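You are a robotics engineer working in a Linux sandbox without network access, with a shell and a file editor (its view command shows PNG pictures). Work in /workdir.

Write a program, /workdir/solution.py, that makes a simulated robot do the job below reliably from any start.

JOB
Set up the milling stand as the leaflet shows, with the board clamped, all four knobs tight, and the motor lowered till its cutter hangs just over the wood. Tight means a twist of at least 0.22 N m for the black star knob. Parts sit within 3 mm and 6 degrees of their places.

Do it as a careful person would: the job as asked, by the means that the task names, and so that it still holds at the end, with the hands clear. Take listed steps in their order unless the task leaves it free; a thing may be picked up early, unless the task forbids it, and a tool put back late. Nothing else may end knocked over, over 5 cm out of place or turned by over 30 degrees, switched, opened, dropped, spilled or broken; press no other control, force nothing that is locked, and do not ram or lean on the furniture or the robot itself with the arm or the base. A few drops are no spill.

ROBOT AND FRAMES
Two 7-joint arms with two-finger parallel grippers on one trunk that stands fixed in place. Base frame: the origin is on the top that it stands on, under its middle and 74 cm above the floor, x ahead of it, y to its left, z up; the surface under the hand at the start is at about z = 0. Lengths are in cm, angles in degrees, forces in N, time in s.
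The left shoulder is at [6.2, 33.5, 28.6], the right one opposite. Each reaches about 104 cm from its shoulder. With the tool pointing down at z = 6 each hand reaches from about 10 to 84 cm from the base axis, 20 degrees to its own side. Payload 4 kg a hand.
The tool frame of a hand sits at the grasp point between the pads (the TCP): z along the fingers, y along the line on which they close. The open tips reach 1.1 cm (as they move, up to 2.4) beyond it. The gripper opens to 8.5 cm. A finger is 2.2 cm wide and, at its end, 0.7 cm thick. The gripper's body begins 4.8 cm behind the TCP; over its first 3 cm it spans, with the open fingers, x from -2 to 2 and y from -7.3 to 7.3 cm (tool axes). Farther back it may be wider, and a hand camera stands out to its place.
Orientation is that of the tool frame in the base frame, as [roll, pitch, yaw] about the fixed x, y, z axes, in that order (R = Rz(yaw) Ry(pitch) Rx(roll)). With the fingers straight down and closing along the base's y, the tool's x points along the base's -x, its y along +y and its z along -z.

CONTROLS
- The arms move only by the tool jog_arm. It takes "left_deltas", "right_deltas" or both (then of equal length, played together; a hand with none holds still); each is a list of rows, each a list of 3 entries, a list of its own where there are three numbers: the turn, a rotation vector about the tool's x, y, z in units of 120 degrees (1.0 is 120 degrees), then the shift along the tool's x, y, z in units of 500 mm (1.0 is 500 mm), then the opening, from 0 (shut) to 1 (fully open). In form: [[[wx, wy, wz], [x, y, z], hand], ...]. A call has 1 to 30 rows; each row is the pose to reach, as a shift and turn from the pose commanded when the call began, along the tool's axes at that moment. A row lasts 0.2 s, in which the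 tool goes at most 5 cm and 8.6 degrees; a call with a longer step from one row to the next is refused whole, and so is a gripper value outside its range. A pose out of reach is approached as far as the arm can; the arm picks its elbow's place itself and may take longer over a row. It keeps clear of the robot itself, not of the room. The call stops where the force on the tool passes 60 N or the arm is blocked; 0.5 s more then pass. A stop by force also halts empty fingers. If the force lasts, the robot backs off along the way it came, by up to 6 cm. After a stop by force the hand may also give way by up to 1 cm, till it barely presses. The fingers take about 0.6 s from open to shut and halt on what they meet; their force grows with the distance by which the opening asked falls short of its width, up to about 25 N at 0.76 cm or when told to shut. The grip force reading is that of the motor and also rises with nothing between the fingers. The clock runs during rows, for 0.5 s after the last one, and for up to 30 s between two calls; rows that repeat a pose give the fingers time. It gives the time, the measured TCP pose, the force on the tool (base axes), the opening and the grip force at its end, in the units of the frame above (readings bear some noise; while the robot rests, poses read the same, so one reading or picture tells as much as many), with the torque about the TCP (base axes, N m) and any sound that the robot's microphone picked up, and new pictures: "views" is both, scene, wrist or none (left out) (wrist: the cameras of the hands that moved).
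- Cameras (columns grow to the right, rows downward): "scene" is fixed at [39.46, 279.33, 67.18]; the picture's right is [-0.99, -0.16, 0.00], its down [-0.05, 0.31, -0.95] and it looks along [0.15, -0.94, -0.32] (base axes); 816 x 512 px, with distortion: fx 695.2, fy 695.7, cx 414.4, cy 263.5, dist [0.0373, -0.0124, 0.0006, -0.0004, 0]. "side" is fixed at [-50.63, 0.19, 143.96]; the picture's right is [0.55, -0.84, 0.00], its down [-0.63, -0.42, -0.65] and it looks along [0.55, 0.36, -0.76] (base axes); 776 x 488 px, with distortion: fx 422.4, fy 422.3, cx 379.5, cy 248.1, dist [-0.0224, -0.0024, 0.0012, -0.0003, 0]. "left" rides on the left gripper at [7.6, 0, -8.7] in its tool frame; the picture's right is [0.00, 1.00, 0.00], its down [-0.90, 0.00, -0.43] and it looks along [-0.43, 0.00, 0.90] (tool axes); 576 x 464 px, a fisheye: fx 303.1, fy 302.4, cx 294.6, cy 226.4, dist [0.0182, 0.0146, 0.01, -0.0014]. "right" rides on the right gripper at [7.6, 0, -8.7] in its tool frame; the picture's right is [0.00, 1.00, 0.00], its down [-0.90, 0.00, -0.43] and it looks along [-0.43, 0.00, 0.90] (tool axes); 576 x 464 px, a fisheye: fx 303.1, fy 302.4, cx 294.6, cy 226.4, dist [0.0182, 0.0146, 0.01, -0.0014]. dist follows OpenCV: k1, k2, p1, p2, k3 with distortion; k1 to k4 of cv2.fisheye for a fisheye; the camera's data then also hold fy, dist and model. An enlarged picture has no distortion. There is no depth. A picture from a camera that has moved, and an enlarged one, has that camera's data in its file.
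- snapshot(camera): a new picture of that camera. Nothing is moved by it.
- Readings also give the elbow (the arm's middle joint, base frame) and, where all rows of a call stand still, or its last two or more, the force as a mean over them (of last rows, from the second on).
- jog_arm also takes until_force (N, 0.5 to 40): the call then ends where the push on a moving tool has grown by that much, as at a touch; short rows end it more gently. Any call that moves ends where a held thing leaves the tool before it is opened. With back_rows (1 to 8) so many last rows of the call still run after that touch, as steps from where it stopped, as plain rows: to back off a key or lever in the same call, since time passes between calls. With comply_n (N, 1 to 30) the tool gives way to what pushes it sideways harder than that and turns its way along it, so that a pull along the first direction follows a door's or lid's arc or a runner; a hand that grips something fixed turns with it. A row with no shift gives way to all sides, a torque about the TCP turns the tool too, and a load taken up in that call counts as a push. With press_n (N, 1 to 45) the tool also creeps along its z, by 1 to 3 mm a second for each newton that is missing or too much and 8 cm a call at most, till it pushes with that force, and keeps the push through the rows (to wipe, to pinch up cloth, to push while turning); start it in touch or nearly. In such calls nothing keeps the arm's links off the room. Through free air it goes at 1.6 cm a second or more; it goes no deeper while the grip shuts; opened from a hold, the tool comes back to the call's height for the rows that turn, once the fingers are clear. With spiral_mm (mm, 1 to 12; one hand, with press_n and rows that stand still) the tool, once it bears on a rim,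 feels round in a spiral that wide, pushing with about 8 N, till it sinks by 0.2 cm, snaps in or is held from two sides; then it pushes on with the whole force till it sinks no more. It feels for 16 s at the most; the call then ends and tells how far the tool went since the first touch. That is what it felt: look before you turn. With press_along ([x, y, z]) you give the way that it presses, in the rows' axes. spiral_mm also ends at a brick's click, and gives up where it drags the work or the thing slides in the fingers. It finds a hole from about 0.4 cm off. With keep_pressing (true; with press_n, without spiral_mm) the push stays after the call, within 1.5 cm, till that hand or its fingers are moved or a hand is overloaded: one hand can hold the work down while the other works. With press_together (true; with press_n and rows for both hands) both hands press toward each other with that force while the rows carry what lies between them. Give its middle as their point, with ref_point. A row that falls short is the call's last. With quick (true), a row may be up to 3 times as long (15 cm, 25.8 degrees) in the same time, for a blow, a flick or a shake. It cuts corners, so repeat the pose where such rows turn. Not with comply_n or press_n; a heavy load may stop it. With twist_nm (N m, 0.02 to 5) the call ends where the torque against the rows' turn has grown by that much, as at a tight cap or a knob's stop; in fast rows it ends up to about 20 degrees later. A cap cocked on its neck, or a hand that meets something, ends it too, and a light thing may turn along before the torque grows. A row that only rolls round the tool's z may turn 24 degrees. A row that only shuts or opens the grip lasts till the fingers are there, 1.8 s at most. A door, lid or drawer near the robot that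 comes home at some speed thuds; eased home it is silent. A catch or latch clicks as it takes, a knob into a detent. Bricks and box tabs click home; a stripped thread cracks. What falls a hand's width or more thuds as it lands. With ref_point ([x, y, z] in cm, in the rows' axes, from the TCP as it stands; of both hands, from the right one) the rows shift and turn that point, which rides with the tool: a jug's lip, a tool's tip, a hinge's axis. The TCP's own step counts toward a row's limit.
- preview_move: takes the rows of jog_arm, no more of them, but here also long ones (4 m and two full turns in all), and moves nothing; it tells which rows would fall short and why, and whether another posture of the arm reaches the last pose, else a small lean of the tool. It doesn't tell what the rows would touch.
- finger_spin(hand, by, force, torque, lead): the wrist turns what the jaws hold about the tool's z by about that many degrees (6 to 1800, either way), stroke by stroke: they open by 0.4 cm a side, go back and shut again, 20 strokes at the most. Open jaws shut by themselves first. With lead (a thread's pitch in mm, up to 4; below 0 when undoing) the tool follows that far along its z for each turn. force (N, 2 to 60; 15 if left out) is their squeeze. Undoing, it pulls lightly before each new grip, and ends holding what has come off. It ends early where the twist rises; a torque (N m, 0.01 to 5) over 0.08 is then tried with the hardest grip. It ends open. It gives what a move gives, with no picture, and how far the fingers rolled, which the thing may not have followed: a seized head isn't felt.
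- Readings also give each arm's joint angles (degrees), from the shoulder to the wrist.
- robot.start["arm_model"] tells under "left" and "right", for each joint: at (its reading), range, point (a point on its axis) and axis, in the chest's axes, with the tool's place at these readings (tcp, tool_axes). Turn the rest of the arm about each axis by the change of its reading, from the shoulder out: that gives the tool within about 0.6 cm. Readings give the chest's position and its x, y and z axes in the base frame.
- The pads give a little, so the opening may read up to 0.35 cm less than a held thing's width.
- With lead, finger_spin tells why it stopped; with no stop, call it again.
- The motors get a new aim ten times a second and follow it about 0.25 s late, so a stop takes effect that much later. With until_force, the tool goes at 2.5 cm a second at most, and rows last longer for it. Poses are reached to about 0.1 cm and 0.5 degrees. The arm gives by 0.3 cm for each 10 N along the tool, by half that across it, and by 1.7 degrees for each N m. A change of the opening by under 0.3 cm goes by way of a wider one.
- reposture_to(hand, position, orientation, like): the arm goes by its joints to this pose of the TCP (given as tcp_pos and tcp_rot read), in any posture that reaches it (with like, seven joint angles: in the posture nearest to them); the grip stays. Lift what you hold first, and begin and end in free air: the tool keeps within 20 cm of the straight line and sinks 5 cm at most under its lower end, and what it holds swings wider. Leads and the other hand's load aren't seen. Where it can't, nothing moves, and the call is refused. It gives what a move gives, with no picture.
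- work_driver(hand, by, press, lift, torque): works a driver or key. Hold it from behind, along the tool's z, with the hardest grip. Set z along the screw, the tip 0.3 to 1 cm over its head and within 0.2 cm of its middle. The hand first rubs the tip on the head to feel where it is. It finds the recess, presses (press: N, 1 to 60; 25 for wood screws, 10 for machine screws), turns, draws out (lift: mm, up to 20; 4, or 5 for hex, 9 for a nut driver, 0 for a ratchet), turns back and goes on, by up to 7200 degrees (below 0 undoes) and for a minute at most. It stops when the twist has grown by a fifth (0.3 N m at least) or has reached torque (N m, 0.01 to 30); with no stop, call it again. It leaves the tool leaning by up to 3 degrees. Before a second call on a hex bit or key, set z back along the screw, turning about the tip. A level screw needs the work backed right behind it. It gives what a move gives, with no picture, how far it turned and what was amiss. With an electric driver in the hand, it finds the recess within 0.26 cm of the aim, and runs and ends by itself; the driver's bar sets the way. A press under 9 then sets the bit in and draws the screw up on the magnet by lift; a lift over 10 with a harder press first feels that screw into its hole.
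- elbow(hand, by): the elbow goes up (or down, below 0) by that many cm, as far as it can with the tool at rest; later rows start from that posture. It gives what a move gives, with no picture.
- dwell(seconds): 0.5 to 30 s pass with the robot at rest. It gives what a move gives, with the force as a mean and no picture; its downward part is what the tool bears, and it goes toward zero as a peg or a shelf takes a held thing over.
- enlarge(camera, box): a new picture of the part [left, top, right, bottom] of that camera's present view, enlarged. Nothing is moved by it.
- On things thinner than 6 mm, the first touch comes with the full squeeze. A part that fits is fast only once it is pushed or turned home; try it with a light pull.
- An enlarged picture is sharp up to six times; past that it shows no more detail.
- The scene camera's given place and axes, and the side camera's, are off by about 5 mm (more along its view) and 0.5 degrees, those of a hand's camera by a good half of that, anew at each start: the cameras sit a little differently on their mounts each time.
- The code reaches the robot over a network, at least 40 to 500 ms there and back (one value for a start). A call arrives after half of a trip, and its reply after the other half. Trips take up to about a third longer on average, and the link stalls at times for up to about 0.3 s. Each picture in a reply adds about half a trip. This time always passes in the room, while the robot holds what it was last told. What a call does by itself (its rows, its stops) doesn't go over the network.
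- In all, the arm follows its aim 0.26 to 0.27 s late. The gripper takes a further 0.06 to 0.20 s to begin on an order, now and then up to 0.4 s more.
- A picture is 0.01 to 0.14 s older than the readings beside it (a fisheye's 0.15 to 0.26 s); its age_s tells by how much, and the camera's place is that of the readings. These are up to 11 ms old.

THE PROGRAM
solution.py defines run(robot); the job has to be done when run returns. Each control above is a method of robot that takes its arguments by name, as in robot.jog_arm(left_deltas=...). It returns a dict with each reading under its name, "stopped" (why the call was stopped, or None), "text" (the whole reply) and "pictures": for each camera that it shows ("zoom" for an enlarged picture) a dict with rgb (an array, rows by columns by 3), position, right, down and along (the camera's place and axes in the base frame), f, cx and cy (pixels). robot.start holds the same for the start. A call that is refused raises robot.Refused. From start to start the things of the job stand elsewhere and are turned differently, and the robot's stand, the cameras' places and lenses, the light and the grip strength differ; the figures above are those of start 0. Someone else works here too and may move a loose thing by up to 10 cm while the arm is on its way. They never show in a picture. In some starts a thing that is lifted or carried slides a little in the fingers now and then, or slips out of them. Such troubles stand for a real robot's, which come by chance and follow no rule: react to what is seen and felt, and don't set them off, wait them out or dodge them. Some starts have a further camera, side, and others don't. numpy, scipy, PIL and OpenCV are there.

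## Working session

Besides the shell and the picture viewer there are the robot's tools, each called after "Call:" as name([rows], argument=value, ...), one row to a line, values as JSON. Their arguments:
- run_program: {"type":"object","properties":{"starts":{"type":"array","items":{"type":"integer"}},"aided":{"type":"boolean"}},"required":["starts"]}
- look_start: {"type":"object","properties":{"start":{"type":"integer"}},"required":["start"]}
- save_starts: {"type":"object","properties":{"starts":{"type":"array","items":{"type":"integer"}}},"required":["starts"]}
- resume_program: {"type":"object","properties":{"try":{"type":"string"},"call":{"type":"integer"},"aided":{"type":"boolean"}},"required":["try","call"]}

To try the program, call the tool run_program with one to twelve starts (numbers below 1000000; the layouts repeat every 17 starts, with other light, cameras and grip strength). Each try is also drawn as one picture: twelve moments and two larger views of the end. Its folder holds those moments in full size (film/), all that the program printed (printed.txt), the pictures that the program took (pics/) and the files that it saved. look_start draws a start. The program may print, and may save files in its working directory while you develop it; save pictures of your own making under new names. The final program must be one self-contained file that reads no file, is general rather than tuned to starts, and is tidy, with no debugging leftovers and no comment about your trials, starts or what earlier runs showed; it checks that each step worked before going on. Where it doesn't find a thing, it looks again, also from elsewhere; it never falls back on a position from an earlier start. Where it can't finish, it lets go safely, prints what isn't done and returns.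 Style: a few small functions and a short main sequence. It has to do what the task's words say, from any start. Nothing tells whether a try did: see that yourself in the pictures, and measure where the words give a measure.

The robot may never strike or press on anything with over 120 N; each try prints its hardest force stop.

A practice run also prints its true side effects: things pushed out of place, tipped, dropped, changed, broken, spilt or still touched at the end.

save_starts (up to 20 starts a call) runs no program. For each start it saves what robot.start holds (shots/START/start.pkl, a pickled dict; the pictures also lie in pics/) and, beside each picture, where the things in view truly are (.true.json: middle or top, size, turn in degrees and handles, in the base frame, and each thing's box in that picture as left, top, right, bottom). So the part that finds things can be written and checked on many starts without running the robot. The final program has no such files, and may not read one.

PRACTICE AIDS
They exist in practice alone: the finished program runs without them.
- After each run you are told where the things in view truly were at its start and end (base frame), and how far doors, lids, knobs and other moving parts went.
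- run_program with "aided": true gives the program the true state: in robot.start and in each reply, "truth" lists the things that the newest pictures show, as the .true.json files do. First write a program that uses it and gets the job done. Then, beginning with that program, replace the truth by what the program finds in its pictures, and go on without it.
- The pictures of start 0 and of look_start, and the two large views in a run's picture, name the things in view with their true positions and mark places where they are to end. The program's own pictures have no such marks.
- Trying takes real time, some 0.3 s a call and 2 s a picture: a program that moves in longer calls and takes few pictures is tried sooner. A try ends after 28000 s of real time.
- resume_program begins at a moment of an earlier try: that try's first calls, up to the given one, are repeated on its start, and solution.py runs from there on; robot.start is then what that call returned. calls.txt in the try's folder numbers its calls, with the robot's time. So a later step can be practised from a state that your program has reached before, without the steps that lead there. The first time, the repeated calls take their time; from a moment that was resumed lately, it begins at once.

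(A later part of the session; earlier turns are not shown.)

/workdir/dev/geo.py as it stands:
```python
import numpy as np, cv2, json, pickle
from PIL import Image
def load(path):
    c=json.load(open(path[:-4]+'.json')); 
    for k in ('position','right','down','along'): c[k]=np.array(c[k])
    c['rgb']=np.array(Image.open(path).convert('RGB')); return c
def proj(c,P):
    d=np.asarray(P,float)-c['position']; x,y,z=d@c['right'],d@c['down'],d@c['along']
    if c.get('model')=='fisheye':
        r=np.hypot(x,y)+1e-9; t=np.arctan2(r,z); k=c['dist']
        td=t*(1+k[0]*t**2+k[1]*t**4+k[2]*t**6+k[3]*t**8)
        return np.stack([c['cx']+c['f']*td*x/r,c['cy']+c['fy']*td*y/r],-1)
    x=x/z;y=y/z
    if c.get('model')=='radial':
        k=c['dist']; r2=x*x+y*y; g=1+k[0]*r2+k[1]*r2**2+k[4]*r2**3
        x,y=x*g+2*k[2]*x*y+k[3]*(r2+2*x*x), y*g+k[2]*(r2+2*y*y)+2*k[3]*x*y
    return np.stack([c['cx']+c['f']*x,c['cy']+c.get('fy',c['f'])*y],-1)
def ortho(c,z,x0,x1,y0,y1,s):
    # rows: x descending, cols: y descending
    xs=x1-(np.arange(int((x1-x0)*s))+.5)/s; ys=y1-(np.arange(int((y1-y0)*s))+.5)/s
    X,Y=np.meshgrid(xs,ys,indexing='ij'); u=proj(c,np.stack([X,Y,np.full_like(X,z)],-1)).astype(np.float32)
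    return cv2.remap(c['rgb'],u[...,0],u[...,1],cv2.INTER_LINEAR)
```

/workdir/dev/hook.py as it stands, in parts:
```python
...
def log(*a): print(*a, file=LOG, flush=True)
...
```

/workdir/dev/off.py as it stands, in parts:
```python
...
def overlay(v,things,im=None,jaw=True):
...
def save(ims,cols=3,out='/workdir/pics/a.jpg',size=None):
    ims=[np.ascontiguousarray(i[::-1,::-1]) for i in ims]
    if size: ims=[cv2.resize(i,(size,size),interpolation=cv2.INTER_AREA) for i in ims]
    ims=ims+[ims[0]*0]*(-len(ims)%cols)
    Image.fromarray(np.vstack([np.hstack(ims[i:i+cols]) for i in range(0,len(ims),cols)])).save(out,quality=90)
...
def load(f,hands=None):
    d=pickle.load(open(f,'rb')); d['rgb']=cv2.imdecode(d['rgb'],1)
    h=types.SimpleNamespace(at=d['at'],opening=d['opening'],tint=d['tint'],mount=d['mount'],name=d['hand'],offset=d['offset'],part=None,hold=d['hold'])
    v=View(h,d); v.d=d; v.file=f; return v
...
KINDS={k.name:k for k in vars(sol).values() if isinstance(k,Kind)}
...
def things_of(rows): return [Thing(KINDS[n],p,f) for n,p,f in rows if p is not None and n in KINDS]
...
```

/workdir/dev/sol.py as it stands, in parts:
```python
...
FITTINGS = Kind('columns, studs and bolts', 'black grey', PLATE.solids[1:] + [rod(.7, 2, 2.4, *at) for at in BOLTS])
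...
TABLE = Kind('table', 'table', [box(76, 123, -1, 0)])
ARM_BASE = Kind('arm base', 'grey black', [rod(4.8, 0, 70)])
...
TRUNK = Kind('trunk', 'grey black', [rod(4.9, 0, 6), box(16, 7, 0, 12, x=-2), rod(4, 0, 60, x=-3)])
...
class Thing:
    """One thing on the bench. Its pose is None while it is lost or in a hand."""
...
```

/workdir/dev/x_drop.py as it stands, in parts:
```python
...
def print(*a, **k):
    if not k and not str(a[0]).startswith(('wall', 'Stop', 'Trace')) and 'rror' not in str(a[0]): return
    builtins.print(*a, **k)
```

View /workdir/pics/a.jpg

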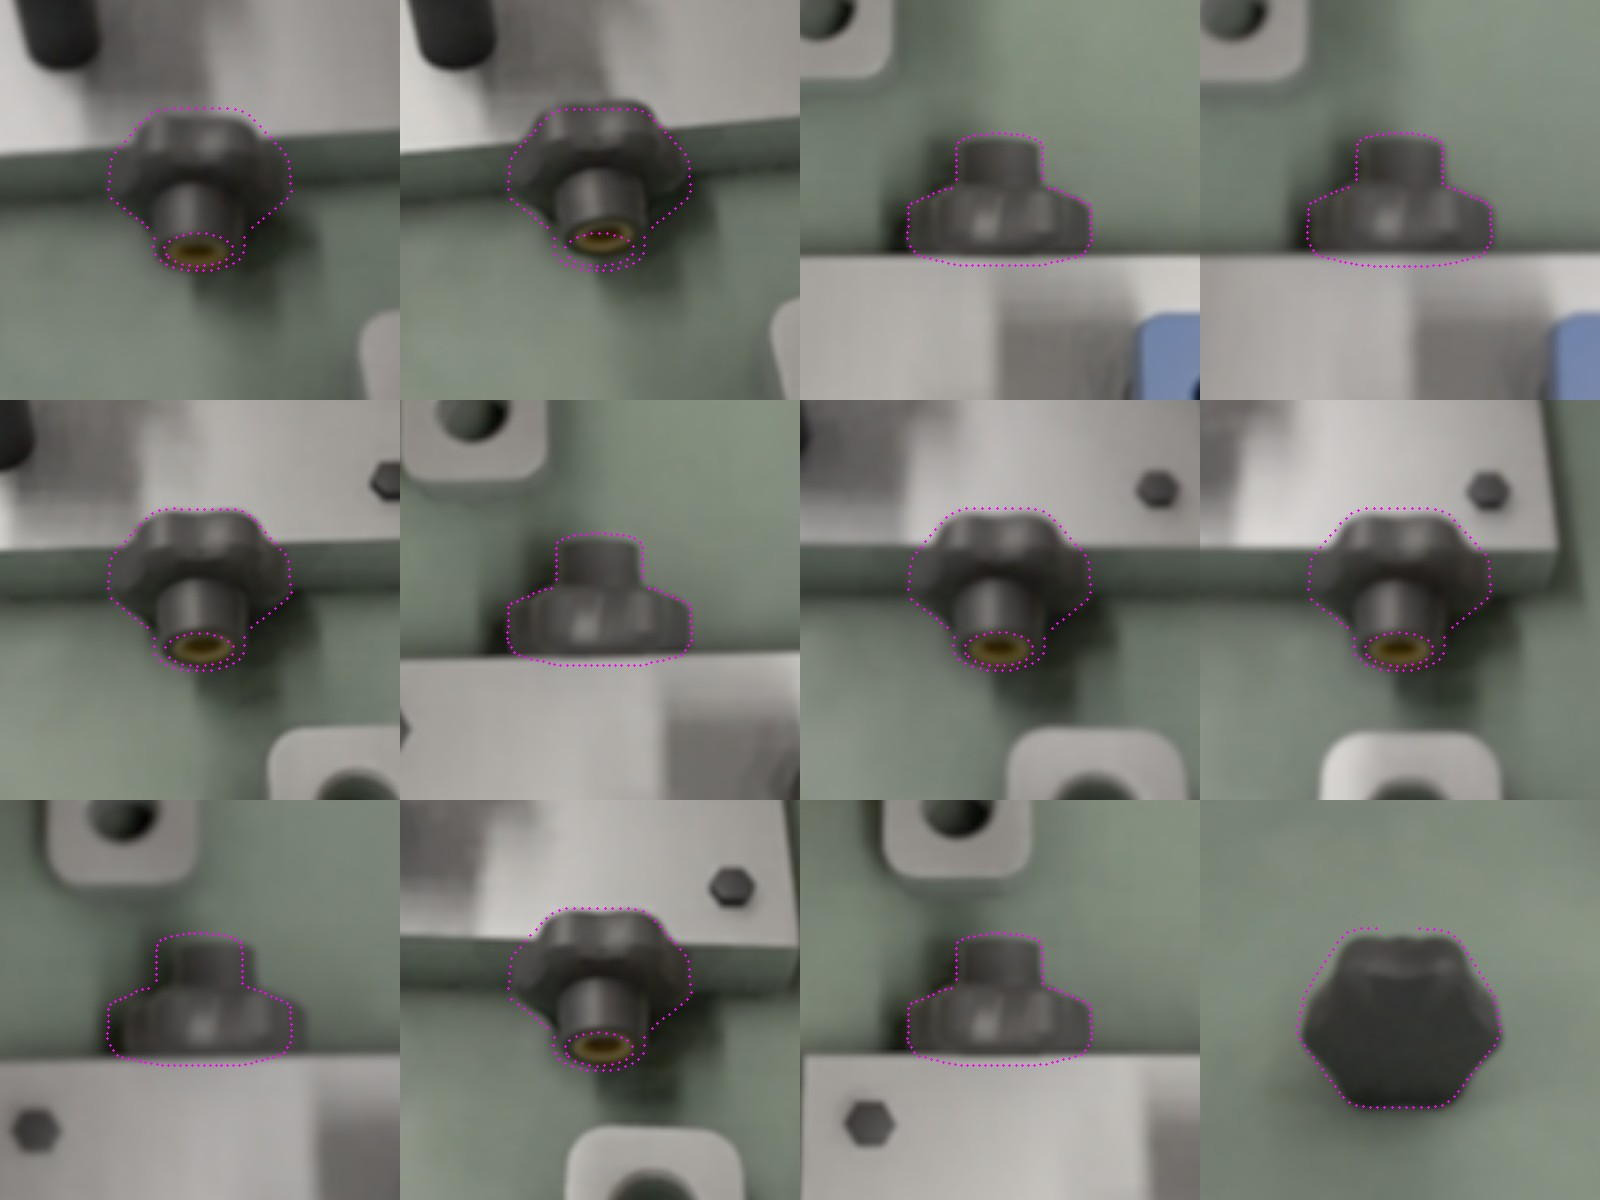

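```bash
cd /workdir/dev; for s in 2006 2010; do awk '/==== milling motor/{n++} n==1' ../runs/017_start$s/log.txt | grep -vE "check (depth|motor b|rack|heel|strap|leaf)" | cut -c1-330 | grep -E "^#|!!|until_force|press_n"; done
```

```text
# plan milling motor right cost 1.7 tilt 0 at [49.8 -6.5 15.3] grip [0.  0.  8.5] w 5.2 to seat (3.0s)
# check milling motor 1.15 1.75 [49.73, -6.62, 6.8] hd 66.3 lean 0.0 moved [-0.1  -0.12] err [-0.17, -0.02, -0.05] true yaw -90.0 tilt 0 (0.1s)
332 1619s r jog {'until_force': 8} [49.78, -6.59, 19.22] [180.0, 0.0, 36.1] F [1.0, -0.3, -0.1] M [0.01, 0.04, -0.04] w 6.1 [30, 32, 0, 82, 0, 64, 4]
333 1622s r jog {'until_force': 6} [49.76, -6.59, 15.2] [180.0, 0.1, 36.1] F [-0.1, 0.7, 1.0] M [-0.01, -0.02, -0.01] w 6.1 [30, 35, 0, 86, 0, 58, 4]
335 1627s r jog {'until_force': 22} [49.77, -6.58, 17.75] [180.0, 0.1, 36.1] F [-0.2, 0.6, -6.3] M [0.02, -0.02, -0.02] w 5.13 [30, 33, -1, 84, 0, 62, 4]
# in_hand milling motor seen-hold [-0.26 -0.46  0.03] rot(tool) [ 0.  -6.4 -0. ] | hold err [0.49, 0.87, 2.47] true yaw -62.0 tilt 13 hd 60.0
339 1636s r jog {'until_force': 10} [30.38, 19.9, 26.93] [179.8, -6.1, 59.9] F [-0.4, -1.3, -6.8] M [-0.09, 0.07, -0.03] w 5.16 [60, 35, -9, 64, 6, 74, -9]
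340 1638s r jog {'until_force': 8} [30.51, 19.94, 25.53] [179.7, -6.4, 59.9] F [0.6, 0.0, -5.3] M [0.02, -0.03, -0.01] w 5.14 [60, 35, -9, 66, 7, 71, -9] stopped in row 1 (right hand): the force on the tool changed by as much as was asked; the commanded pose now lies on the row's line, as far along as the tool got
341 1645s r jog {'press_n': 15, 'press_along': [-0.11146893220632537, -0.005203332881550435, 0.9937542968358453], 'spiral_mm': 4} [30.71, 19.82, 24.35] [-179.7, -6.3, 60.5] F [-0.3, 0.3, -3.6] M [0.05, 0.02, 0.0] w 5.14 [59, 36, -9, 68, 6, 69, -8] the right tool went since the first touch: [0.28, -0.08, -1.12] stopped in row 6 (
342 1657s r jog {'press_n': 15, 'press_along': [-0.10973431109104531, 0.0052043436126069445, 0.9939473304843345], 'spiral_mm': 7} [30.61, 19.58, 22.49] [-179.9, -2.0, 60.7] F [0.9, -0.2, -3.6] M [0.07, -0.06, 0.02] w 5.14 [59, 39, -9, 65, 6, 73, -8] the right tool went since the first touch: [-0.09, -0.22, -1.81] stopped in row 
!! MISHAP the milling motor does not go in
# in_hand milling motor seen-hold [-0.  0. -0.] rot(tool) [ 0.  0. -0.] | hold err [1.56, 1.07, 2.32] true yaw -86.0 tilt 17 hd 36.2
346 1668s r jog {'until_force': 5} [49.71, -6.65, 15.67] [-180.0, -6.0, 36.3] F [-0.6, 0.1, -4.5] M [0.01, 0.01, -0.02] w 5.14 [28, 31, -3, 93, 1, 49, 4] stopped in row 3 (right hand): the force on the tool changed by as much as was asked; the commanded pose now lies on the row's line, as far along as the tool got
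# plan milling motor left cost 1.9 tilt 0 at [49.7 -6.6 15.3] grip [0.  0.  8.5] w 5.2 to seat (1.9s)
# check milling motor -1.00 1.85 [50.04, -7.49, 6.8] hd 35.5 lean 0.0 moved [ 0.31 -0.87]  (0.1s)
!! MISHAP something is not where it was
# search motor block 0.95 [45.58, 5.63, 0.0] hd 0.4 lean 0.0  (0.3s)
# search milling motor 0.78 [52.07, -9.79, 2.6] hd 122.3 lean 90.0 err [0.23, 0.07, -0.0] true yaw -57.0 tilt 90 (2.1s)
# search milling motor 0.70 [52.06, -9.79, 2.6] hd 122.4 lean 90.0 err [0.21, 0.07, -0.0] true yaw -57.0 tilt 90 (21.9s)
# find_again  (62.9s)
# plan milling motor left cost 18.8 tilt 0 at [55.4 -7.6  2.7] grip [0.1 0.  4. ] w 5.2 to [52.45, -13.93, 2.6] hd -75.0 lean 90.0 (9.4s)
# check milling motor 1.09 2.275 [52.12, -9.75, 2.6] hd 122.8 lean 90.0 moved [0.06 0.05] err [0.26, 0.14, -0.0] true yaw -57.0 tilt 90 (0.1s)
373 1789s l jog {'until_force': 8} [55.49, -7.55, 6.65] [180.0, 0.0, -147.1] F [-0.6, -0.1, 0.6] M [-0.02, 0.03, 0.01] w 6.14 [38, 57, -1, 57, 1, 64, 107]
374 1791s l jog {'until_force': 6} [55.5, -7.5, 2.67] [180.0, 0.0, -147.1] F [-0.2, -0.2, -0.1] M [-0.02, -0.02, -0.03] w 6.14 [39, 60, 0, 59, 0, 60, 107]
376 1796s l jog {'until_force': 22} [55.51, -7.58, 5.25] [-179.9, 0.0, -147.1] F [-0.4, 0.7, -6.0] M [0.01, -0.02, 0.04] w 5.07 [39, 58, 0, 58, 0, 62, 107]
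# in_hand milling motor seen-hold [-0. -0.  0.] rot(tool) [0. 0. 0.] | hold err [-0.24, 0.14, 0.09] true yaw 60.0 tilt 90 hd -30.0
380 1808s l jog {'until_force': 5} [48.92, -11.77, 2.71] [-180.0, 0.2, -30.1] F [-0.8, 0.5, -5.4] M [0.06, 0.0, 0.03] w 5.07 [57, 59, 24, 65, -24, 59, -1] stopped in row 3 (left hand): the force on the tool changed by as much as was asked; the commanded pose now lies on the row's line, as far along as the tool got
# search milling motor 0.68 [52.56, -13.89, 2.6] hd -120.6 lean 90.0 err [-0.14, 0.11, -0.0] true yaw 60.0 tilt 90 (9.3s)
# search milling motor 0.62 [52.57, -13.89, 2.6] hd -120.4 lean 90.0 err [-0.13, 0.1, -0.0] true yaw 60.0 tilt 90 (18.4s)
# find_again  (66.8s)
# plan milling motor left cost 14.4 tilt 45 at [ 48.  -11.2   3.8] grip [-1.2  0.   5.2] w 5.2 to seat (1.2s)
# check milling motor 1.14 2.325 [52.52, -13.89, 2.6] hd -120.3 lean 90.0 moved [-0.05  0.  ] err [-0.18, 0.09, -0.0] true yaw 60.0 tilt 90 (0.1s)
397 1890s l jog {'until_force': 8} [48.05, -11.18, 7.86] [179.8, -45.1, -30.4] F [0.0, -0.5, -0.2] M [0.01, 0.03, -0.02] w 6.13 [52, 43, -3, 115, -42, -28, 22]
398 1893s l jog {'until_force': 6} [48.03, -11.12, 3.85] [179.7, -45.1, -30.3] F [-0.1, 0.5, 0.1] M [0.02, -0.01, -0.02] w 6.13 [50, 49, -6, 115, -37, -34, 18]
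400 1898s l jog {'until_force': 22} [48.04, -11.19, 6.36] [-179.9, -45.0, -30.4] F [0.8, 0.5, -6.8] M [0.03, 0.07, 0.02] w 5.08 [52, 45, -3, 115, -40, -30, 20]
# in_hand milling motor seen-hold [0. 0. 0.] rot(tool) [-0.  0.  0.] | hold err [0.05, 0.01, 0.27] true yaw 115.0 tilt 0 hd 149.9
404 1911s l jog {'until_force': 8} [31.67, 19.32, 16.94] [180.0, 45.0, -30.2] F [-1.2, 1.4, -6.8] M [0.05, 0.03, -0.05] w 5.08 [40, 42, 19, 91, -6, 92, 11] stopped in row 3 (left hand): the force on the tool changed by as much as was asked; the commanded pose now lies on the row's line, as far along as the tool got
405 1929s l jog {'press_n': 15, 'press_along': [0.7071067811865474, 5.551115123125783e-17, 0.7071067811865475], 'spiral_mm': 4} [31.57, 19.45, 16.88] [179.9, 45.6, -28.1] F [-1.1, 2.2, -1.4] M [0.1, 0.12, 0.01] w 5.08 [39, 42, 18, 91, -6, 93, 10] the left tool went since the first touch: [-0.11, 0.11, -0.03]
# check milling motor 0.64 1.575 [30.72, 19.92, 11.4] hd 149.4 lean 0.0 moved [ 0.16 -0.06] err [0.22, -0.08, -0.05] true yaw 118.0 tilt 0 (0.1s)
# plan milling motor right cost 1.6 tilt 0 at [ 52.4 -39.7  15.3] grip [0.  0.  8.5] w 5.2 to seat (3.7s)
# check milling motor 1.01 1.75 [52.35, -39.82, 6.8] hd -97.4 lean 0.0 moved [-0.08 -0.08] err [-0.05, 0.08, -0.05] true yaw -96.0 tilt 0 (0.1s)
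435 1628s r jog {'until_force': 8} [52.37, -39.76, 19.19] [-180.0, 0.2, -7.6] F [0.0, -0.4, 0.4] M [-0.02, -0.04, -0.02] w 6.07 [-8, 27, 0, 92, 0, 60, 1]
436 1630s r jog {'until_force': 6} [52.38, -39.78, 15.19] [-180.0, 0.1, -7.7] F [0.2, -0.3, 0.5] M [0.01, -0.03, -0.04] w 6.07 [-8, 30, 0, 95, 0, 53, 1]
438 1635s r jog {'until_force': 22} [52.38, -39.85, 17.99] [179.9, -0.2, -7.5] F [1.4, -1.0, 2.1] M [-0.08, 0.04, 0.05] w 5.23 [-8, 28, 0, 93, 0, 57, 1]
# in_hand milling motor seen-hold [-0.01  0.01 -0.96] rot(tool) [0. 0. 0.] | hold err [0.76, 1.44, 1.62] true yaw -39.0 tilt 13 hd 45.3
442 1643s r jog {'until_force': 10} [30.54, -9.95, 27.92] [180.0, -0.2, 45.3] F [-0.7, 0.5, -6.2] M [0.07, -0.04, -0.01] w 5.23 [21, 7, -24, 105, 3, 68, -1]
443 1645s r jog {'until_force': 8} [30.59, -9.84, 25.63] [-179.9, -0.2, 45.3] F [0.1, 0.8, -4.0] M [0.09, -0.02, 0.0] w 5.23 [21, 8, -24, 107, 4, 64, -2] stopped in row 2 (right hand): the force on the tool changed by as much as was asked; the commanded pose now lies on the row's line, as far along as the tool got
444 1655s r jog {'press_n': 15, 'press_along': [-0.0034906514152236567, 0.0017453177327604714, 0.9999923845803571], 'spiral_mm': 4} [30.39, -9.68, 24.49] [179.8, 0.4, 46.5] F [0.1, -1.7, -4.4] M [-0.07, 0.0, 0.0] w 5.23 [22, 9, -24, 108, 4, 62, -2] the right tool went since the first touch: [-0.17, 0.2, -1.12] stopped in row 6 (
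445 1668s r jog {'press_n': 15, 'press_along': [0.006981260297961473, -0.0034905663505107524, 0.999969538511651], 'spiral_mm': 7} [30.34, -9.74, 22.56] [179.3, 0.4, 47.7] F [0.1, -0.8, -3.3] M [0.02, 0.03, 0.0] w 5.18 [23, 11, -24, 111, 6, 59, -3] the right tool went since the first touch: [-0.09, -0.07, -1.85] stopped in row 6 
!! MISHAP the milling motor does not go in
# in_hand milling motor seen-hold [ 0.   0.  -1.4] rot(tool) [0. 0. 0.] | hold err [1.2, -0.07, 0.32] true yaw -89.0 tilt 9 hd -7.3
449 1677s r jog {'until_force': 10} [52.38, -39.8, 24.12] [-179.9, -0.1, -7.3] F [-0.2, -0.2, -7.3] M [-0.02, -0.03, -0.03] w 5.18 [-7, 24, 1, 87, 0, 68, 1]
450 1680s r jog {'until_force': 5} [52.33, -39.78, 16.94] [-179.9, 0.0, -7.3] F [-0.7, -0.4, -6.4] M [-0.01, -0.03, -0.01] w 5.18 [-7, 29, 1, 94, 0, 56, 2]
# plan milling motor right cost 2.0 tilt 0 at [ 52.4 -39.8  15.3] grip [0.  0.  8.5] w 5.2 to seat (1.7s)
# check milling motor -0.91 1.725 [53.17, -39.13, 6.8] hd -7.1 lean 0.0 moved [0.82 0.68]  (0.1s)
!! MISHAP something is not where it was
# search leaflet 0.50 [49.88, -6.05, 0.0] hd -2.6 lean 0.0  (0.3s)
# search motor block 1.00 [45.49, -24.99, -0.0] hd 0.1 lean 0.0  (0.3s)
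# search milling motor 0.84 [55.77, -39.7, 2.6] hd 89.9 lean 90.0 err [0.22, -0.01, -0.0] true yaw -90.0 tilt 90 (1.5s)
# search milling motor 0.80 [55.74, -39.69, 2.6] hd 89.9 lean 90.0 err [0.19, 0.0, -0.0] true yaw -90.0 tilt 90 (4.8s)
# find_again  (49.4s)
# plan milling motor right cost 18.3 tilt 0 at [ 59.7 -39.7   2.7] grip [0.1 0.  4. ] w 5.2 to [28.79, 23.99, 2.6] hd 165.0 lean 90.0 (9.4s)
# check milling motor 1.08 2.125 [55.82, -39.72, 2.6] hd 89.8 lean 90.0 moved [ 0.08 -0.03] err [0.27, -0.03, -0.0] true yaw -90.0 tilt 90 (0.1s)
473 1758s r jog {'until_force': 8} [59.79, -39.74, 6.58] [-179.7, 0.1, -0.3] F [-0.3, -0.8, 0.0] M [0.05, -0.03, 0.03] w 6.11 [-6, 46, 0, 84, -1, 49, 8]
474 1761s r jog {'until_force': 6} [59.8, -39.77, 2.62] [-179.7, 0.1, -0.4] F [-0.9, 0.4, 0.0] M [-0.01, 0.02, 0.0] w 6.11 [-7, 49, 0, 85, -1, 45, 8]
476 1765s r jog {'until_force': 22} [59.83, -39.77, 5.12] [-179.8, 0.1, -0.4] F [-0.2, 0.0, -6.6] M [0.0, 0.03, 0.02] w 5.17 [-6, 47, 0, 84, -1, 48, 7]
# in_hand milling motor seen-hold [ 0. -0. -0.] rot(tool) [0. 0. 0.] | hold err [0.25, 0.18, -0.06] true yaw -60.0 tilt 90 hd -93.6
481 1780s r jog {'until_force': 5} [32.22, 25.95, 2.57] [-179.8, -0.2, 30.1] F [-0.5, -0.6, -4.7] M [0.0, -0.05, 0.01] w 5.17 [62, 61, -8, 57, 8, 61, -40] stopped in row 3 (right hand): the force on the tool changed by as much as was asked; the commanded pose now lies on the row's line, as far along as the tool got
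# search milling motor 0.86 [28.9, 23.77, 2.6] hd 120.6 lean 90.0 err [0.2, 0.17, -0.0] true yaw -60.0 tilt 90 (1.4s)
# search milling motor 0.78 [28.89, 23.75, 2.6] hd 120.6 lean 90.0 err [0.18, 0.15, -0.0] true yaw -60.0 tilt 90 (4.4s)
# find_again  (40.5s)
# plan milling motor left cost 14.7 tilt 45 at [33.4 26.4  3.8] grip [1.2 0.  5.2] w 5.2 to seat (1.2s)
# check milling motor 1.13 2.05 [28.83, 23.76, 2.6] hd 120.2 lean 90.0 moved [-0.06  0.01] err [0.13, 0.14, -0.0] true yaw -60.0 tilt 90 (0.1s)
500 1842s l jog {'until_force': 8} [33.35, 26.44, 7.93] [-180.0, 45.1, 30.2] F [0.0, 0.0, 0.4] M [0.03, -0.02, 0.03] w 6.07 [-5, 47, 0, 103, -17, 72, -12]
501 1845s l jog {'until_force': 6} [33.37, 26.48, 3.87] [-180.0, 45.0, 30.2] F [-0.2, 0.3, 0.1] M [-0.01, 0.03, 0.03] w 6.07 [-5, 52, 0, 102, -18, 68, -10]
503 1849s l jog {'until_force': 22} [33.34, 26.46, 6.42] [179.9, 44.8, 30.1] F [0.1, -0.6, -5.7] M [0.02, -0.07, 0.02] w 5.1 [-5, 49, 0, 103, -18, 70, -11]
!! MISHAP the milling motor slipped out of the fingers
# search milling motor 0.77 [30.47, 22.32, 2.6] hd 111.1 lean 90.0 err [0.05, 0.14, -0.0] true yaw -69.0 tilt 90 (1.4s)
# search milling motor 0.75 [30.45, 22.31, 2.6] hd 111.1 lean 90.0 err [0.03, 0.12, -0.0] true yaw -69.0 tilt 90 (5.0s)
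# find_again  (48.9s)
# plan milling motor left cost 15.3 tilt 45 at [38.5 25.4  3.2] grip [0.6 0.  8.6] w 5.2 to seat (1.5s)
# check milling motor 1.13 1.8 [30.58, 22.36, 2.6] hd 110.6 lean 90.0 moved [0.13 0.05] err [0.17, 0.15, -0.0] true yaw -69.0 tilt 90 (0.1s)
521 1908s l jog {'until_force': 8} [38.6, 25.4, 7.14] [179.8, 44.9, 20.5] F [-0.3, 0.1, 0.9] M [-0.01, -0.02, 0.01] w 6.12 [0, 53, 0, 88, -14, 81, -12]
522 1911s l jog {'until_force': 6} [38.61, 25.42, 3.17] [179.8, 44.9, 20.5] F [-0.2, -0.2, 1.0] M [-0.02, 0.01, 0.01] w 6.12 [0, 57, 0, 88, -14, 77, -11]
524 1915s l jog {'until_force': 22} [38.69, 25.39, 5.75] [-179.8, 45.1, 20.8] F [-1.4, -0.9, -5.8] M [0.12, -0.28, 0.0] w 5.12 [0, 54, 0, 88, -14, 80, -12]
# in_hand milling motor seen-hold [-0.  0. -0.] rot(tool) [ 0.  0. -0.] | hold err [-0.36, 0.63, 0.23] true yaw -139.0 tilt 7 hd 119.6
528 1927s l jog {'until_force': 8} [30.11, -9.42, 22.31] [-179.8, -44.8, -60.5] F [-0.3, 0.8, -3.3] M [0.05, 0.04, 0.0] w 5.12 [71, 11, 13, 132, 18, -9, -18] stopped in row 3 (left hand): the force on the tool changed by as much as was asked; the commanded pose now lies on the row's line, as far along as the tool got
529 1933s l jog {'press_n': 15, 'press_along': [-0.7046342099635945, 0.0024768640956925325, 0.7095664135887718], 'spiral_mm': 4} [29.94, -9.26, 20.33] [-179.4, -43.9, -60.6] F [1.0, -0.2, -3.7] M [0.22, 0.08, 0.0] w 5.12 [73, 14, 15, 134, 16, -12, -16] the left tool went since the first touch: [-0.15, 0.17, -1.95] stopped in row
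# check milling motor 1.23 1.8 [30.49, -9.98, 11.4] hd 121.2 lean 0.0 moved [ 0.09 -0.01] err [-0.01, 0.02, -0.05] true yaw -139.0 tilt 0 (0.1s)
```

```bash
cd /workdir/dev; grep -E "motor block" ../runs/017_start2006/log.txt | cut -c1-150; grep -E "^33[0-9] " ../runs/017_start2006/log.txt | cut -c1-200;  grep -E "motor block" ../runs/017_start2010/log.txt | cut -c1-150; grep -E "^4(3[3-9]|4[01]) " ../runs/017_start2010/log.txt | cut -c1-200; export OMP_NUM_THREADS=1; cat > t56.py <<'E'
from off import *
ims=[]
for a in sys.argv[1:]:
    d,ns=a.split(':')
    for n in ns.split(','):
        v=load(glob.glob(f'../runs/{d}/v{int(n):03d}.pkl')[0]); ths=[t for t in things_of(v.d['things']) if t.kind.colours and t.kind not in(TABLE,TRUNK,ARM_BASE,FITTINGS)]
        if v.d['held']: ths.append(Thing(KINDS[v.d['held']],v.hand.at@v.d['hold']))
        ims.append(overlay(v,ths,jaw=False))
save(ims,3 if len(ims)!=4 else 2)
E
python3 t56.py 017_start2006:$(awk '/view/&&$1>325&&$1<352{printf "%s%s",s,$1;s=","}' ../runs/017_start2006/log.txt|cut -d, -f1-3) 017_start2010:$(awk '/view/&&$1>430&&$1<455{printf "%s%s",s,$1;s=","}' ../runs/017_start2010/log.txt|cut -d, -f1-3)
```

```text
# search motor block 0.86 [49.82, -6.55, 0.0] hd 90.0 lean 0.0  (4.7s)
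# check motor block 0.99 2.275 [49.8, -6.64, 0.0] hd 90.1 lean 0.0 moved [-0.02 -0.09]  (0.1s)
# check motor block -0.02 2.3 [49.8, -6.28, 0.0] hd 105.8 lean 0.0 moved [-0.    0.36]  (0.0s)
# search motor block 0.95 [45.58, 5.63, 0.0] hd 0.4 lean 0.0  (0.3s)
# check motor block 0.96 5.45 [45.58, 5.54, 0.0] hd 0.5 lean 0.0 moved [ 0.   -0.09]  (0.1s)
330 view right f 237.7
331 1617s r jog  [49.73, -6.59, 23.3] [180.0, 0.0, 36.1] F [-0.6, -0.6, -0.6] M [0.03, -0.02, 0.03] w 6.1 [29, 30, -2, 78, 1, 70, 4]
332 1619s r jog {'until_force': 8} [49.78, -6.59, 19.22] [180.0, 0.0, 36.1] F [1.0, -0.3, -0.1] M [0.01, 0.04, -0.04] w 6.1 [30, 32, 0, 82, 0, 64, 4]
333 1622s r jog {'until_force': 6} [49.76, -6.59, 15.2] [180.0, 0.1, 36.1] F [-0.1, 0.7, 1.0] M [-0.01, -0.02, -0.01] w 6.1 [30, 35, 0, 86, 0, 58, 4]
334 1624s r jog  [49.8, -6.6, 15.28] [180.0, 0.0, 36.1] F [0.9, 0.4, 0.0] M [-0.02, 0.0, 0.02] w 5.13 [30, 35, 0, 86, 0, 58, 4]
335 1627s r jog {'until_force': 22} [49.77, -6.58, 17.75] [180.0, 0.1, 36.1] F [-0.2, 0.6, -6.3] M [0.02, -0.02, -0.02] w 5.13 [30, 33, -1, 84, 0, 62, 4]
336 1629s r jog  [49.65, -6.68, 21.98] [180.0, 0.1, 36.1] F [0.5, -0.1, -7.9] M [0.01, 0.0, -0.02] w 5.13 [30, 31, -1, 80, 0, 68, 4]
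337 1633s r jog  [30.47, 20.04, 26.99] [-179.9, -0.2, 60.0] F [-0.4, -0.8, -5.2] M [-0.02, 0.06, -0.01] w 5.16 [61, 40, -9, 55, 6, 84, -8]
338 view right f 237.7
339 1636s r jog {'until_force': 10} [30.38, 19.9, 26.93] [179.8, -6.1, 59.9] F [-0.4, -1.3, -6.8] M [-0.09, 0.07, -0.03] w 5.16 [60, 35, -9, 64, 6, 74, -9]
# search motor block 0.90 [52.42, -39.75, 0.0] hd 83.8 lean 0.0  (6.5s)
# check motor block 0.00 0.0 [52.42, -39.75, 0.0] hd 83.8 lean 0.0 moved [0. 0.]  (0.1s)
# check motor block 0.94 2.375 [52.32, -39.8, 0.0] hd 83.6 lean 0.0 moved [-0.1  -0.05]  (0.0s)
# check motor block 0.00 2.325 [51.51, -39.79, 0.0] hd 89.4 lean 0.0 moved [-0.81  0.01]  (0.1s)
# search motor block 1.00 [45.49, -24.99, -0.0] hd 0.1 lean 0.0  (0.3s)
# check motor block 0.86 0.6 [46.08, -24.72, -0.0] hd 6.3 lean 0.0 moved [0.6  0.27]  (0.1s)
# check motor block 0.99 0.85 [45.41, -25.08, -0.0] hd 1.8 lean 0.0 moved [-0.08 -0.1 ]  (0.1s)
433 view right f 237.7
434 1626s r jog  [52.35, -39.77, 23.26] [-180.0, 0.1, -7.7] F [-0.4, 0.0, 0.0] M [-0.01, 0.0, -0.02] w 6.07 [-8, 25, 0, 87, 0, 66, 1]
435 1628s r jog {'until_force': 8} [52.37, -39.76, 19.19] [-180.0, 0.2, -7.6] F [0.0, -0.4, 0.4] M [-0.02, -0.04, -0.02] w 6.07 [-8, 27, 0, 92, 0, 60, 1]
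436 1630s r jog {'until_force': 6} [52.38, -39.78, 15.19] [-180.0, 0.1, -7.7] F [0.2, -0.3, 0.5] M [0.01, -0.03, -0.04] w 6.07 [-8, 30, 0, 95, 0, 53, 1]
437 1632s r jog  [52.34, -39.79, 15.21] [179.9, 0.1, -7.5] F [0.7, -1.4, -1.3] M [-0.03, 0.03, 0.0] w 5.21 [-8, 30, 0, 95, 0, 53, 1]
438 1635s r jog {'until_force': 22} [52.38, -39.85, 17.99] [179.9, -0.2, -7.5] F [1.4, -1.0, 2.1] M [-0.08, 0.04, 0.05] w 5.23 [-8, 28, 0, 93, 0, 57, 1]
439 1636s r jog  [52.23, -39.8, 21.79] [-179.9, -0.1, -7.5] F [-1.1, 0.1, -6.2] M [-0.02, 0.0, -0.01] w 5.23 [-8, 25, 0, 89, 0, 64, 1]
440 1641s r jog  [30.51, -9.99, 27.02] [-179.5, -0.1, 45.3] F [-1.5, -0.9, -7.6] M [-0.01, 0.02, -0.01] w 5.23 [20, 7, -24, 106, 3, 66, -1]
441 view right f 237.7
```

View /workdir/pics/a.jpg

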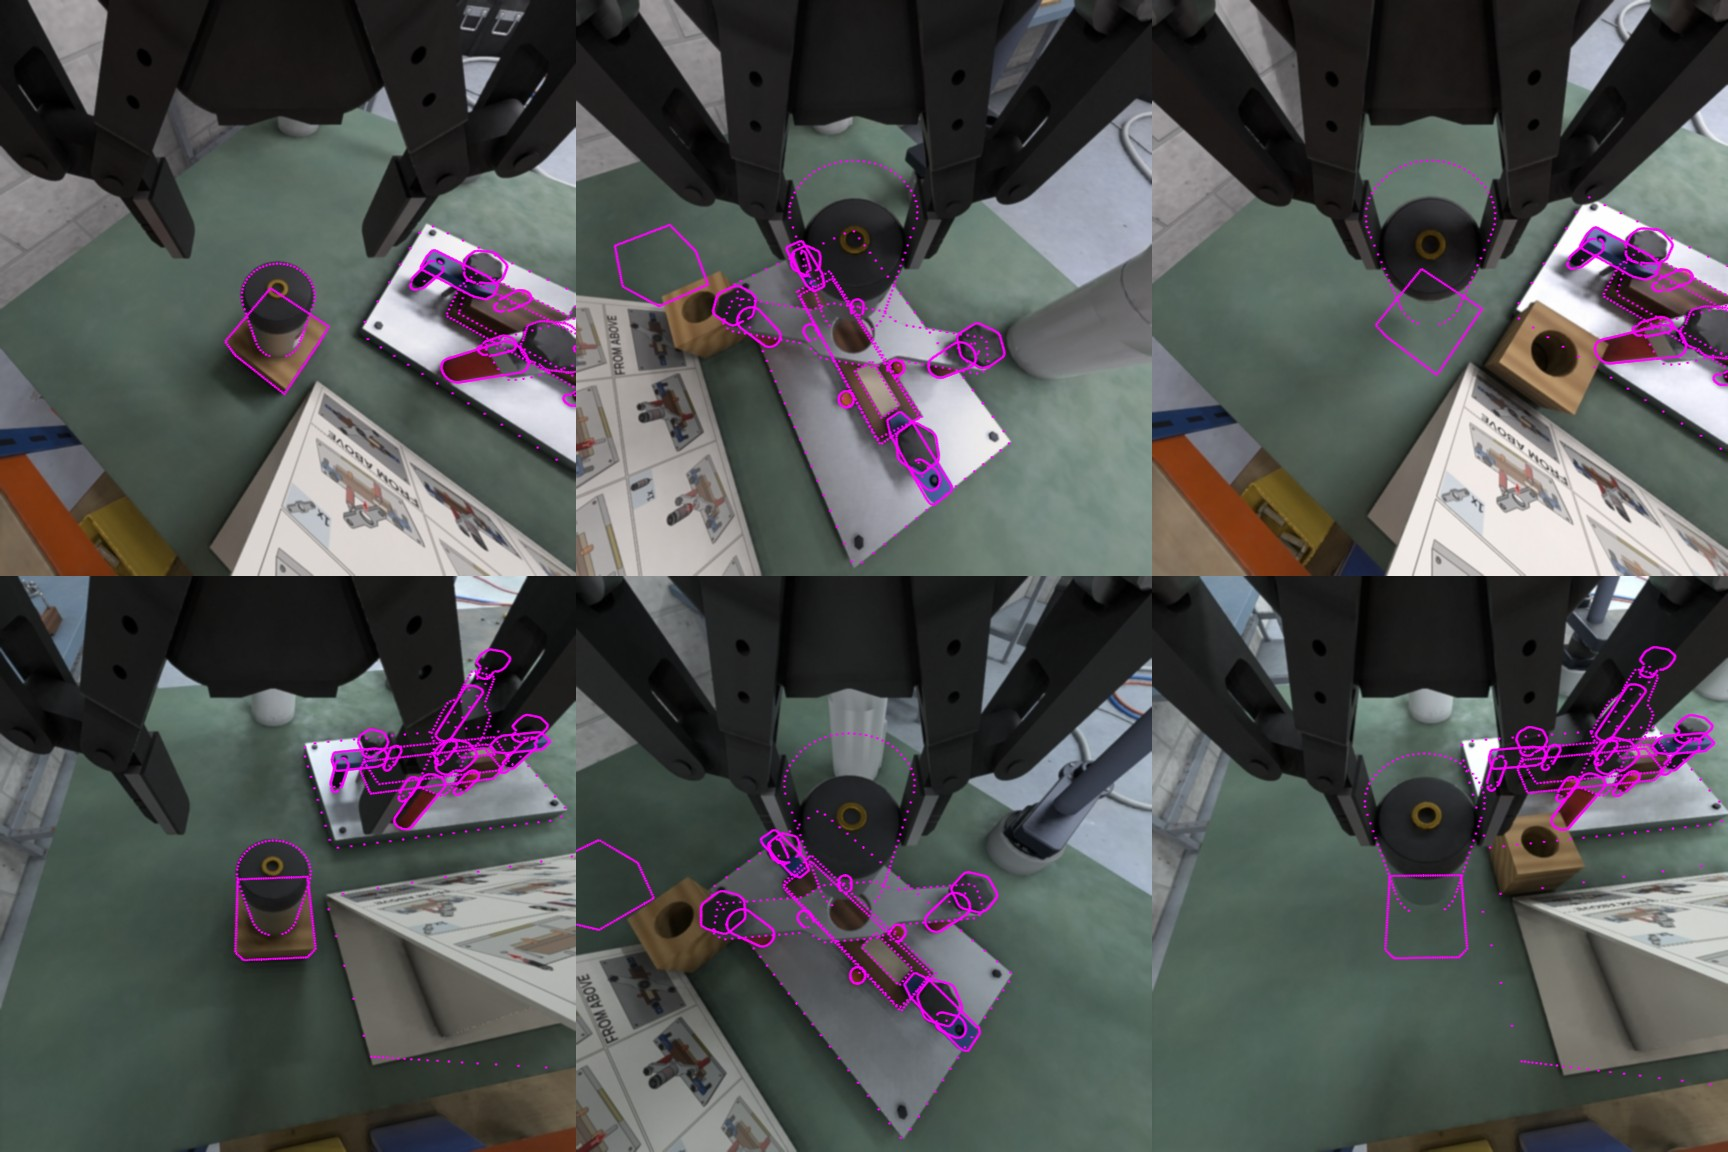

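```bash
cd /workdir/dev; cat > t57.py <<'E'
import re,glob,sys,collections,numpy as np
R=collections.defaultdict(list)
for f in sorted(glob.glob('../runs/01[3-7]_*/log.txt')):
    prev=''
    for l in open(f):
        m=re.match(r'# in_hand (.*?) seen-hold \[(.*?)\] rot\(tool\) \[(.*?)\] \| hold (?:err \[(.*?)\] true yaw \S+ tilt (\d+))?',l)
        if m:
            s=np.array(m[2].split(),float); r=np.array(m[3].split(),float)
            e=np.array(m[4].split(','),float) if m[4] else np.full(3,np.nan)
            tot=np.nan_to_num(e[2])-s[2]
            R[m[1]].append((round(tot,1),round(r[1]),int(m[5] or -1),round(-s[2],1),f.split('/')[2].replace('_start',':'),bool(m[4])))
for k,v in R.items():
    print(k,len(v),'no truth',sum(not x[5] for x in v))
    print('   sinks',[(x[0],x[3],x[2],x[4]) for x in sorted(v,reverse=True) if x[0]>.6][:14])
    print('   swings',sorted([abs(x[1]) for x in v if abs(x[1])>3],reverse=True)[:20])
E
python3 t57.py | sed 's/np.float64//g'
```

```text
stop peg 260 no truth 0
   sinks [((1.7), (1.6), 0, '013:7'), ((1.6), (1.6), 1, '013:12'), ((1.6), (1.6), 1, '013:12'), ((1.6), (1.6), 0, '013:7'), ((1.5), (1.6), 0, '013:12'), ((1.5), (1.5), 1, '013:17'), ((1.5), (1.5), 0, '013:7'), ((1.5), (1.5), 1, '013:7'), ((1.5), (1.5), 1, '013:7'), ((1.5), (1.6), 0, '013:7'), ((1.5), (1.5), 0, '013:7'), ((1.5), (1.5), 0, '013:12'), ((1.4), (1.4), 0, '013:17'), ((1.4), (1.5), 1, '013:17')]
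   swings [11, 6, 6, 6, 6, 6, 5, 5, 4, 4]
packing board 86 no truth 7
   sinks [((1.3), (1.3), -1, '015:1007'), ((1.1), (0.6), 0, '013:12'), ((0.7), (0.8), 0, '015:1007')]
   swings [12, 11, 11, 11, 11, 10, 8, 8, 7, 7, 6, 5, 5]
hardwood board 64 no truth 0
   sinks [((0.8), (0.9), 0, '016:7')]
   swings []
heel post 148 no truth 0
   sinks [((2.8), (1.4), 0, '014:28'), ((2.7), (1.1), 0, '013:7'), ((1.6), (1.5), 0, '017:2000'), ((1.4), (1.5), 0, '016:7'), ((1.3), (1.3), 0, '016:1003')]
   swings [6, 5]
strap clamp 117 no truth 0
   sinks [((2.3), (1.1), 9, '015:1010')]
   swings [13, 10, 6]
star knob 256 no truth 124
   sinks [((1.5), (1.5), -1, '017:2000'), ((1.3), (1.4), 30, '017:2010'), ((0.8), (0.8), -1, '015:1007')]
   swings [6, 6, 6, 6, 5, 5, 4, 4, 4, 4, 4, 4, 4, 4, 4, 4, 4]
depth sleeve 102 no truth 0
   sinks [((1.8), (1.7), 1, '017:2000'), ((0.8), (0.4), 0, '013:7')]
   swings []
motor bridge 47 no truth 3
   sinks [((1.4), (0.7), 0, '014:27'), ((0.7), (0.7), 0, '016:1003')]
   swings []
milling motor 47 no truth 0
   sinks [((2.6), (1.0), 13, '017:2010'), ((2.4), (-0.0), 13, '017:2006'), ((2.3), (0.0), 17, '017:2006'), ((1.7), (1.4), 9, '017:2010'), ((0.9), (0.5), 0, '013:7'), ((0.7), (0.6), 0, '017:2005')]
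   swings [6]
```

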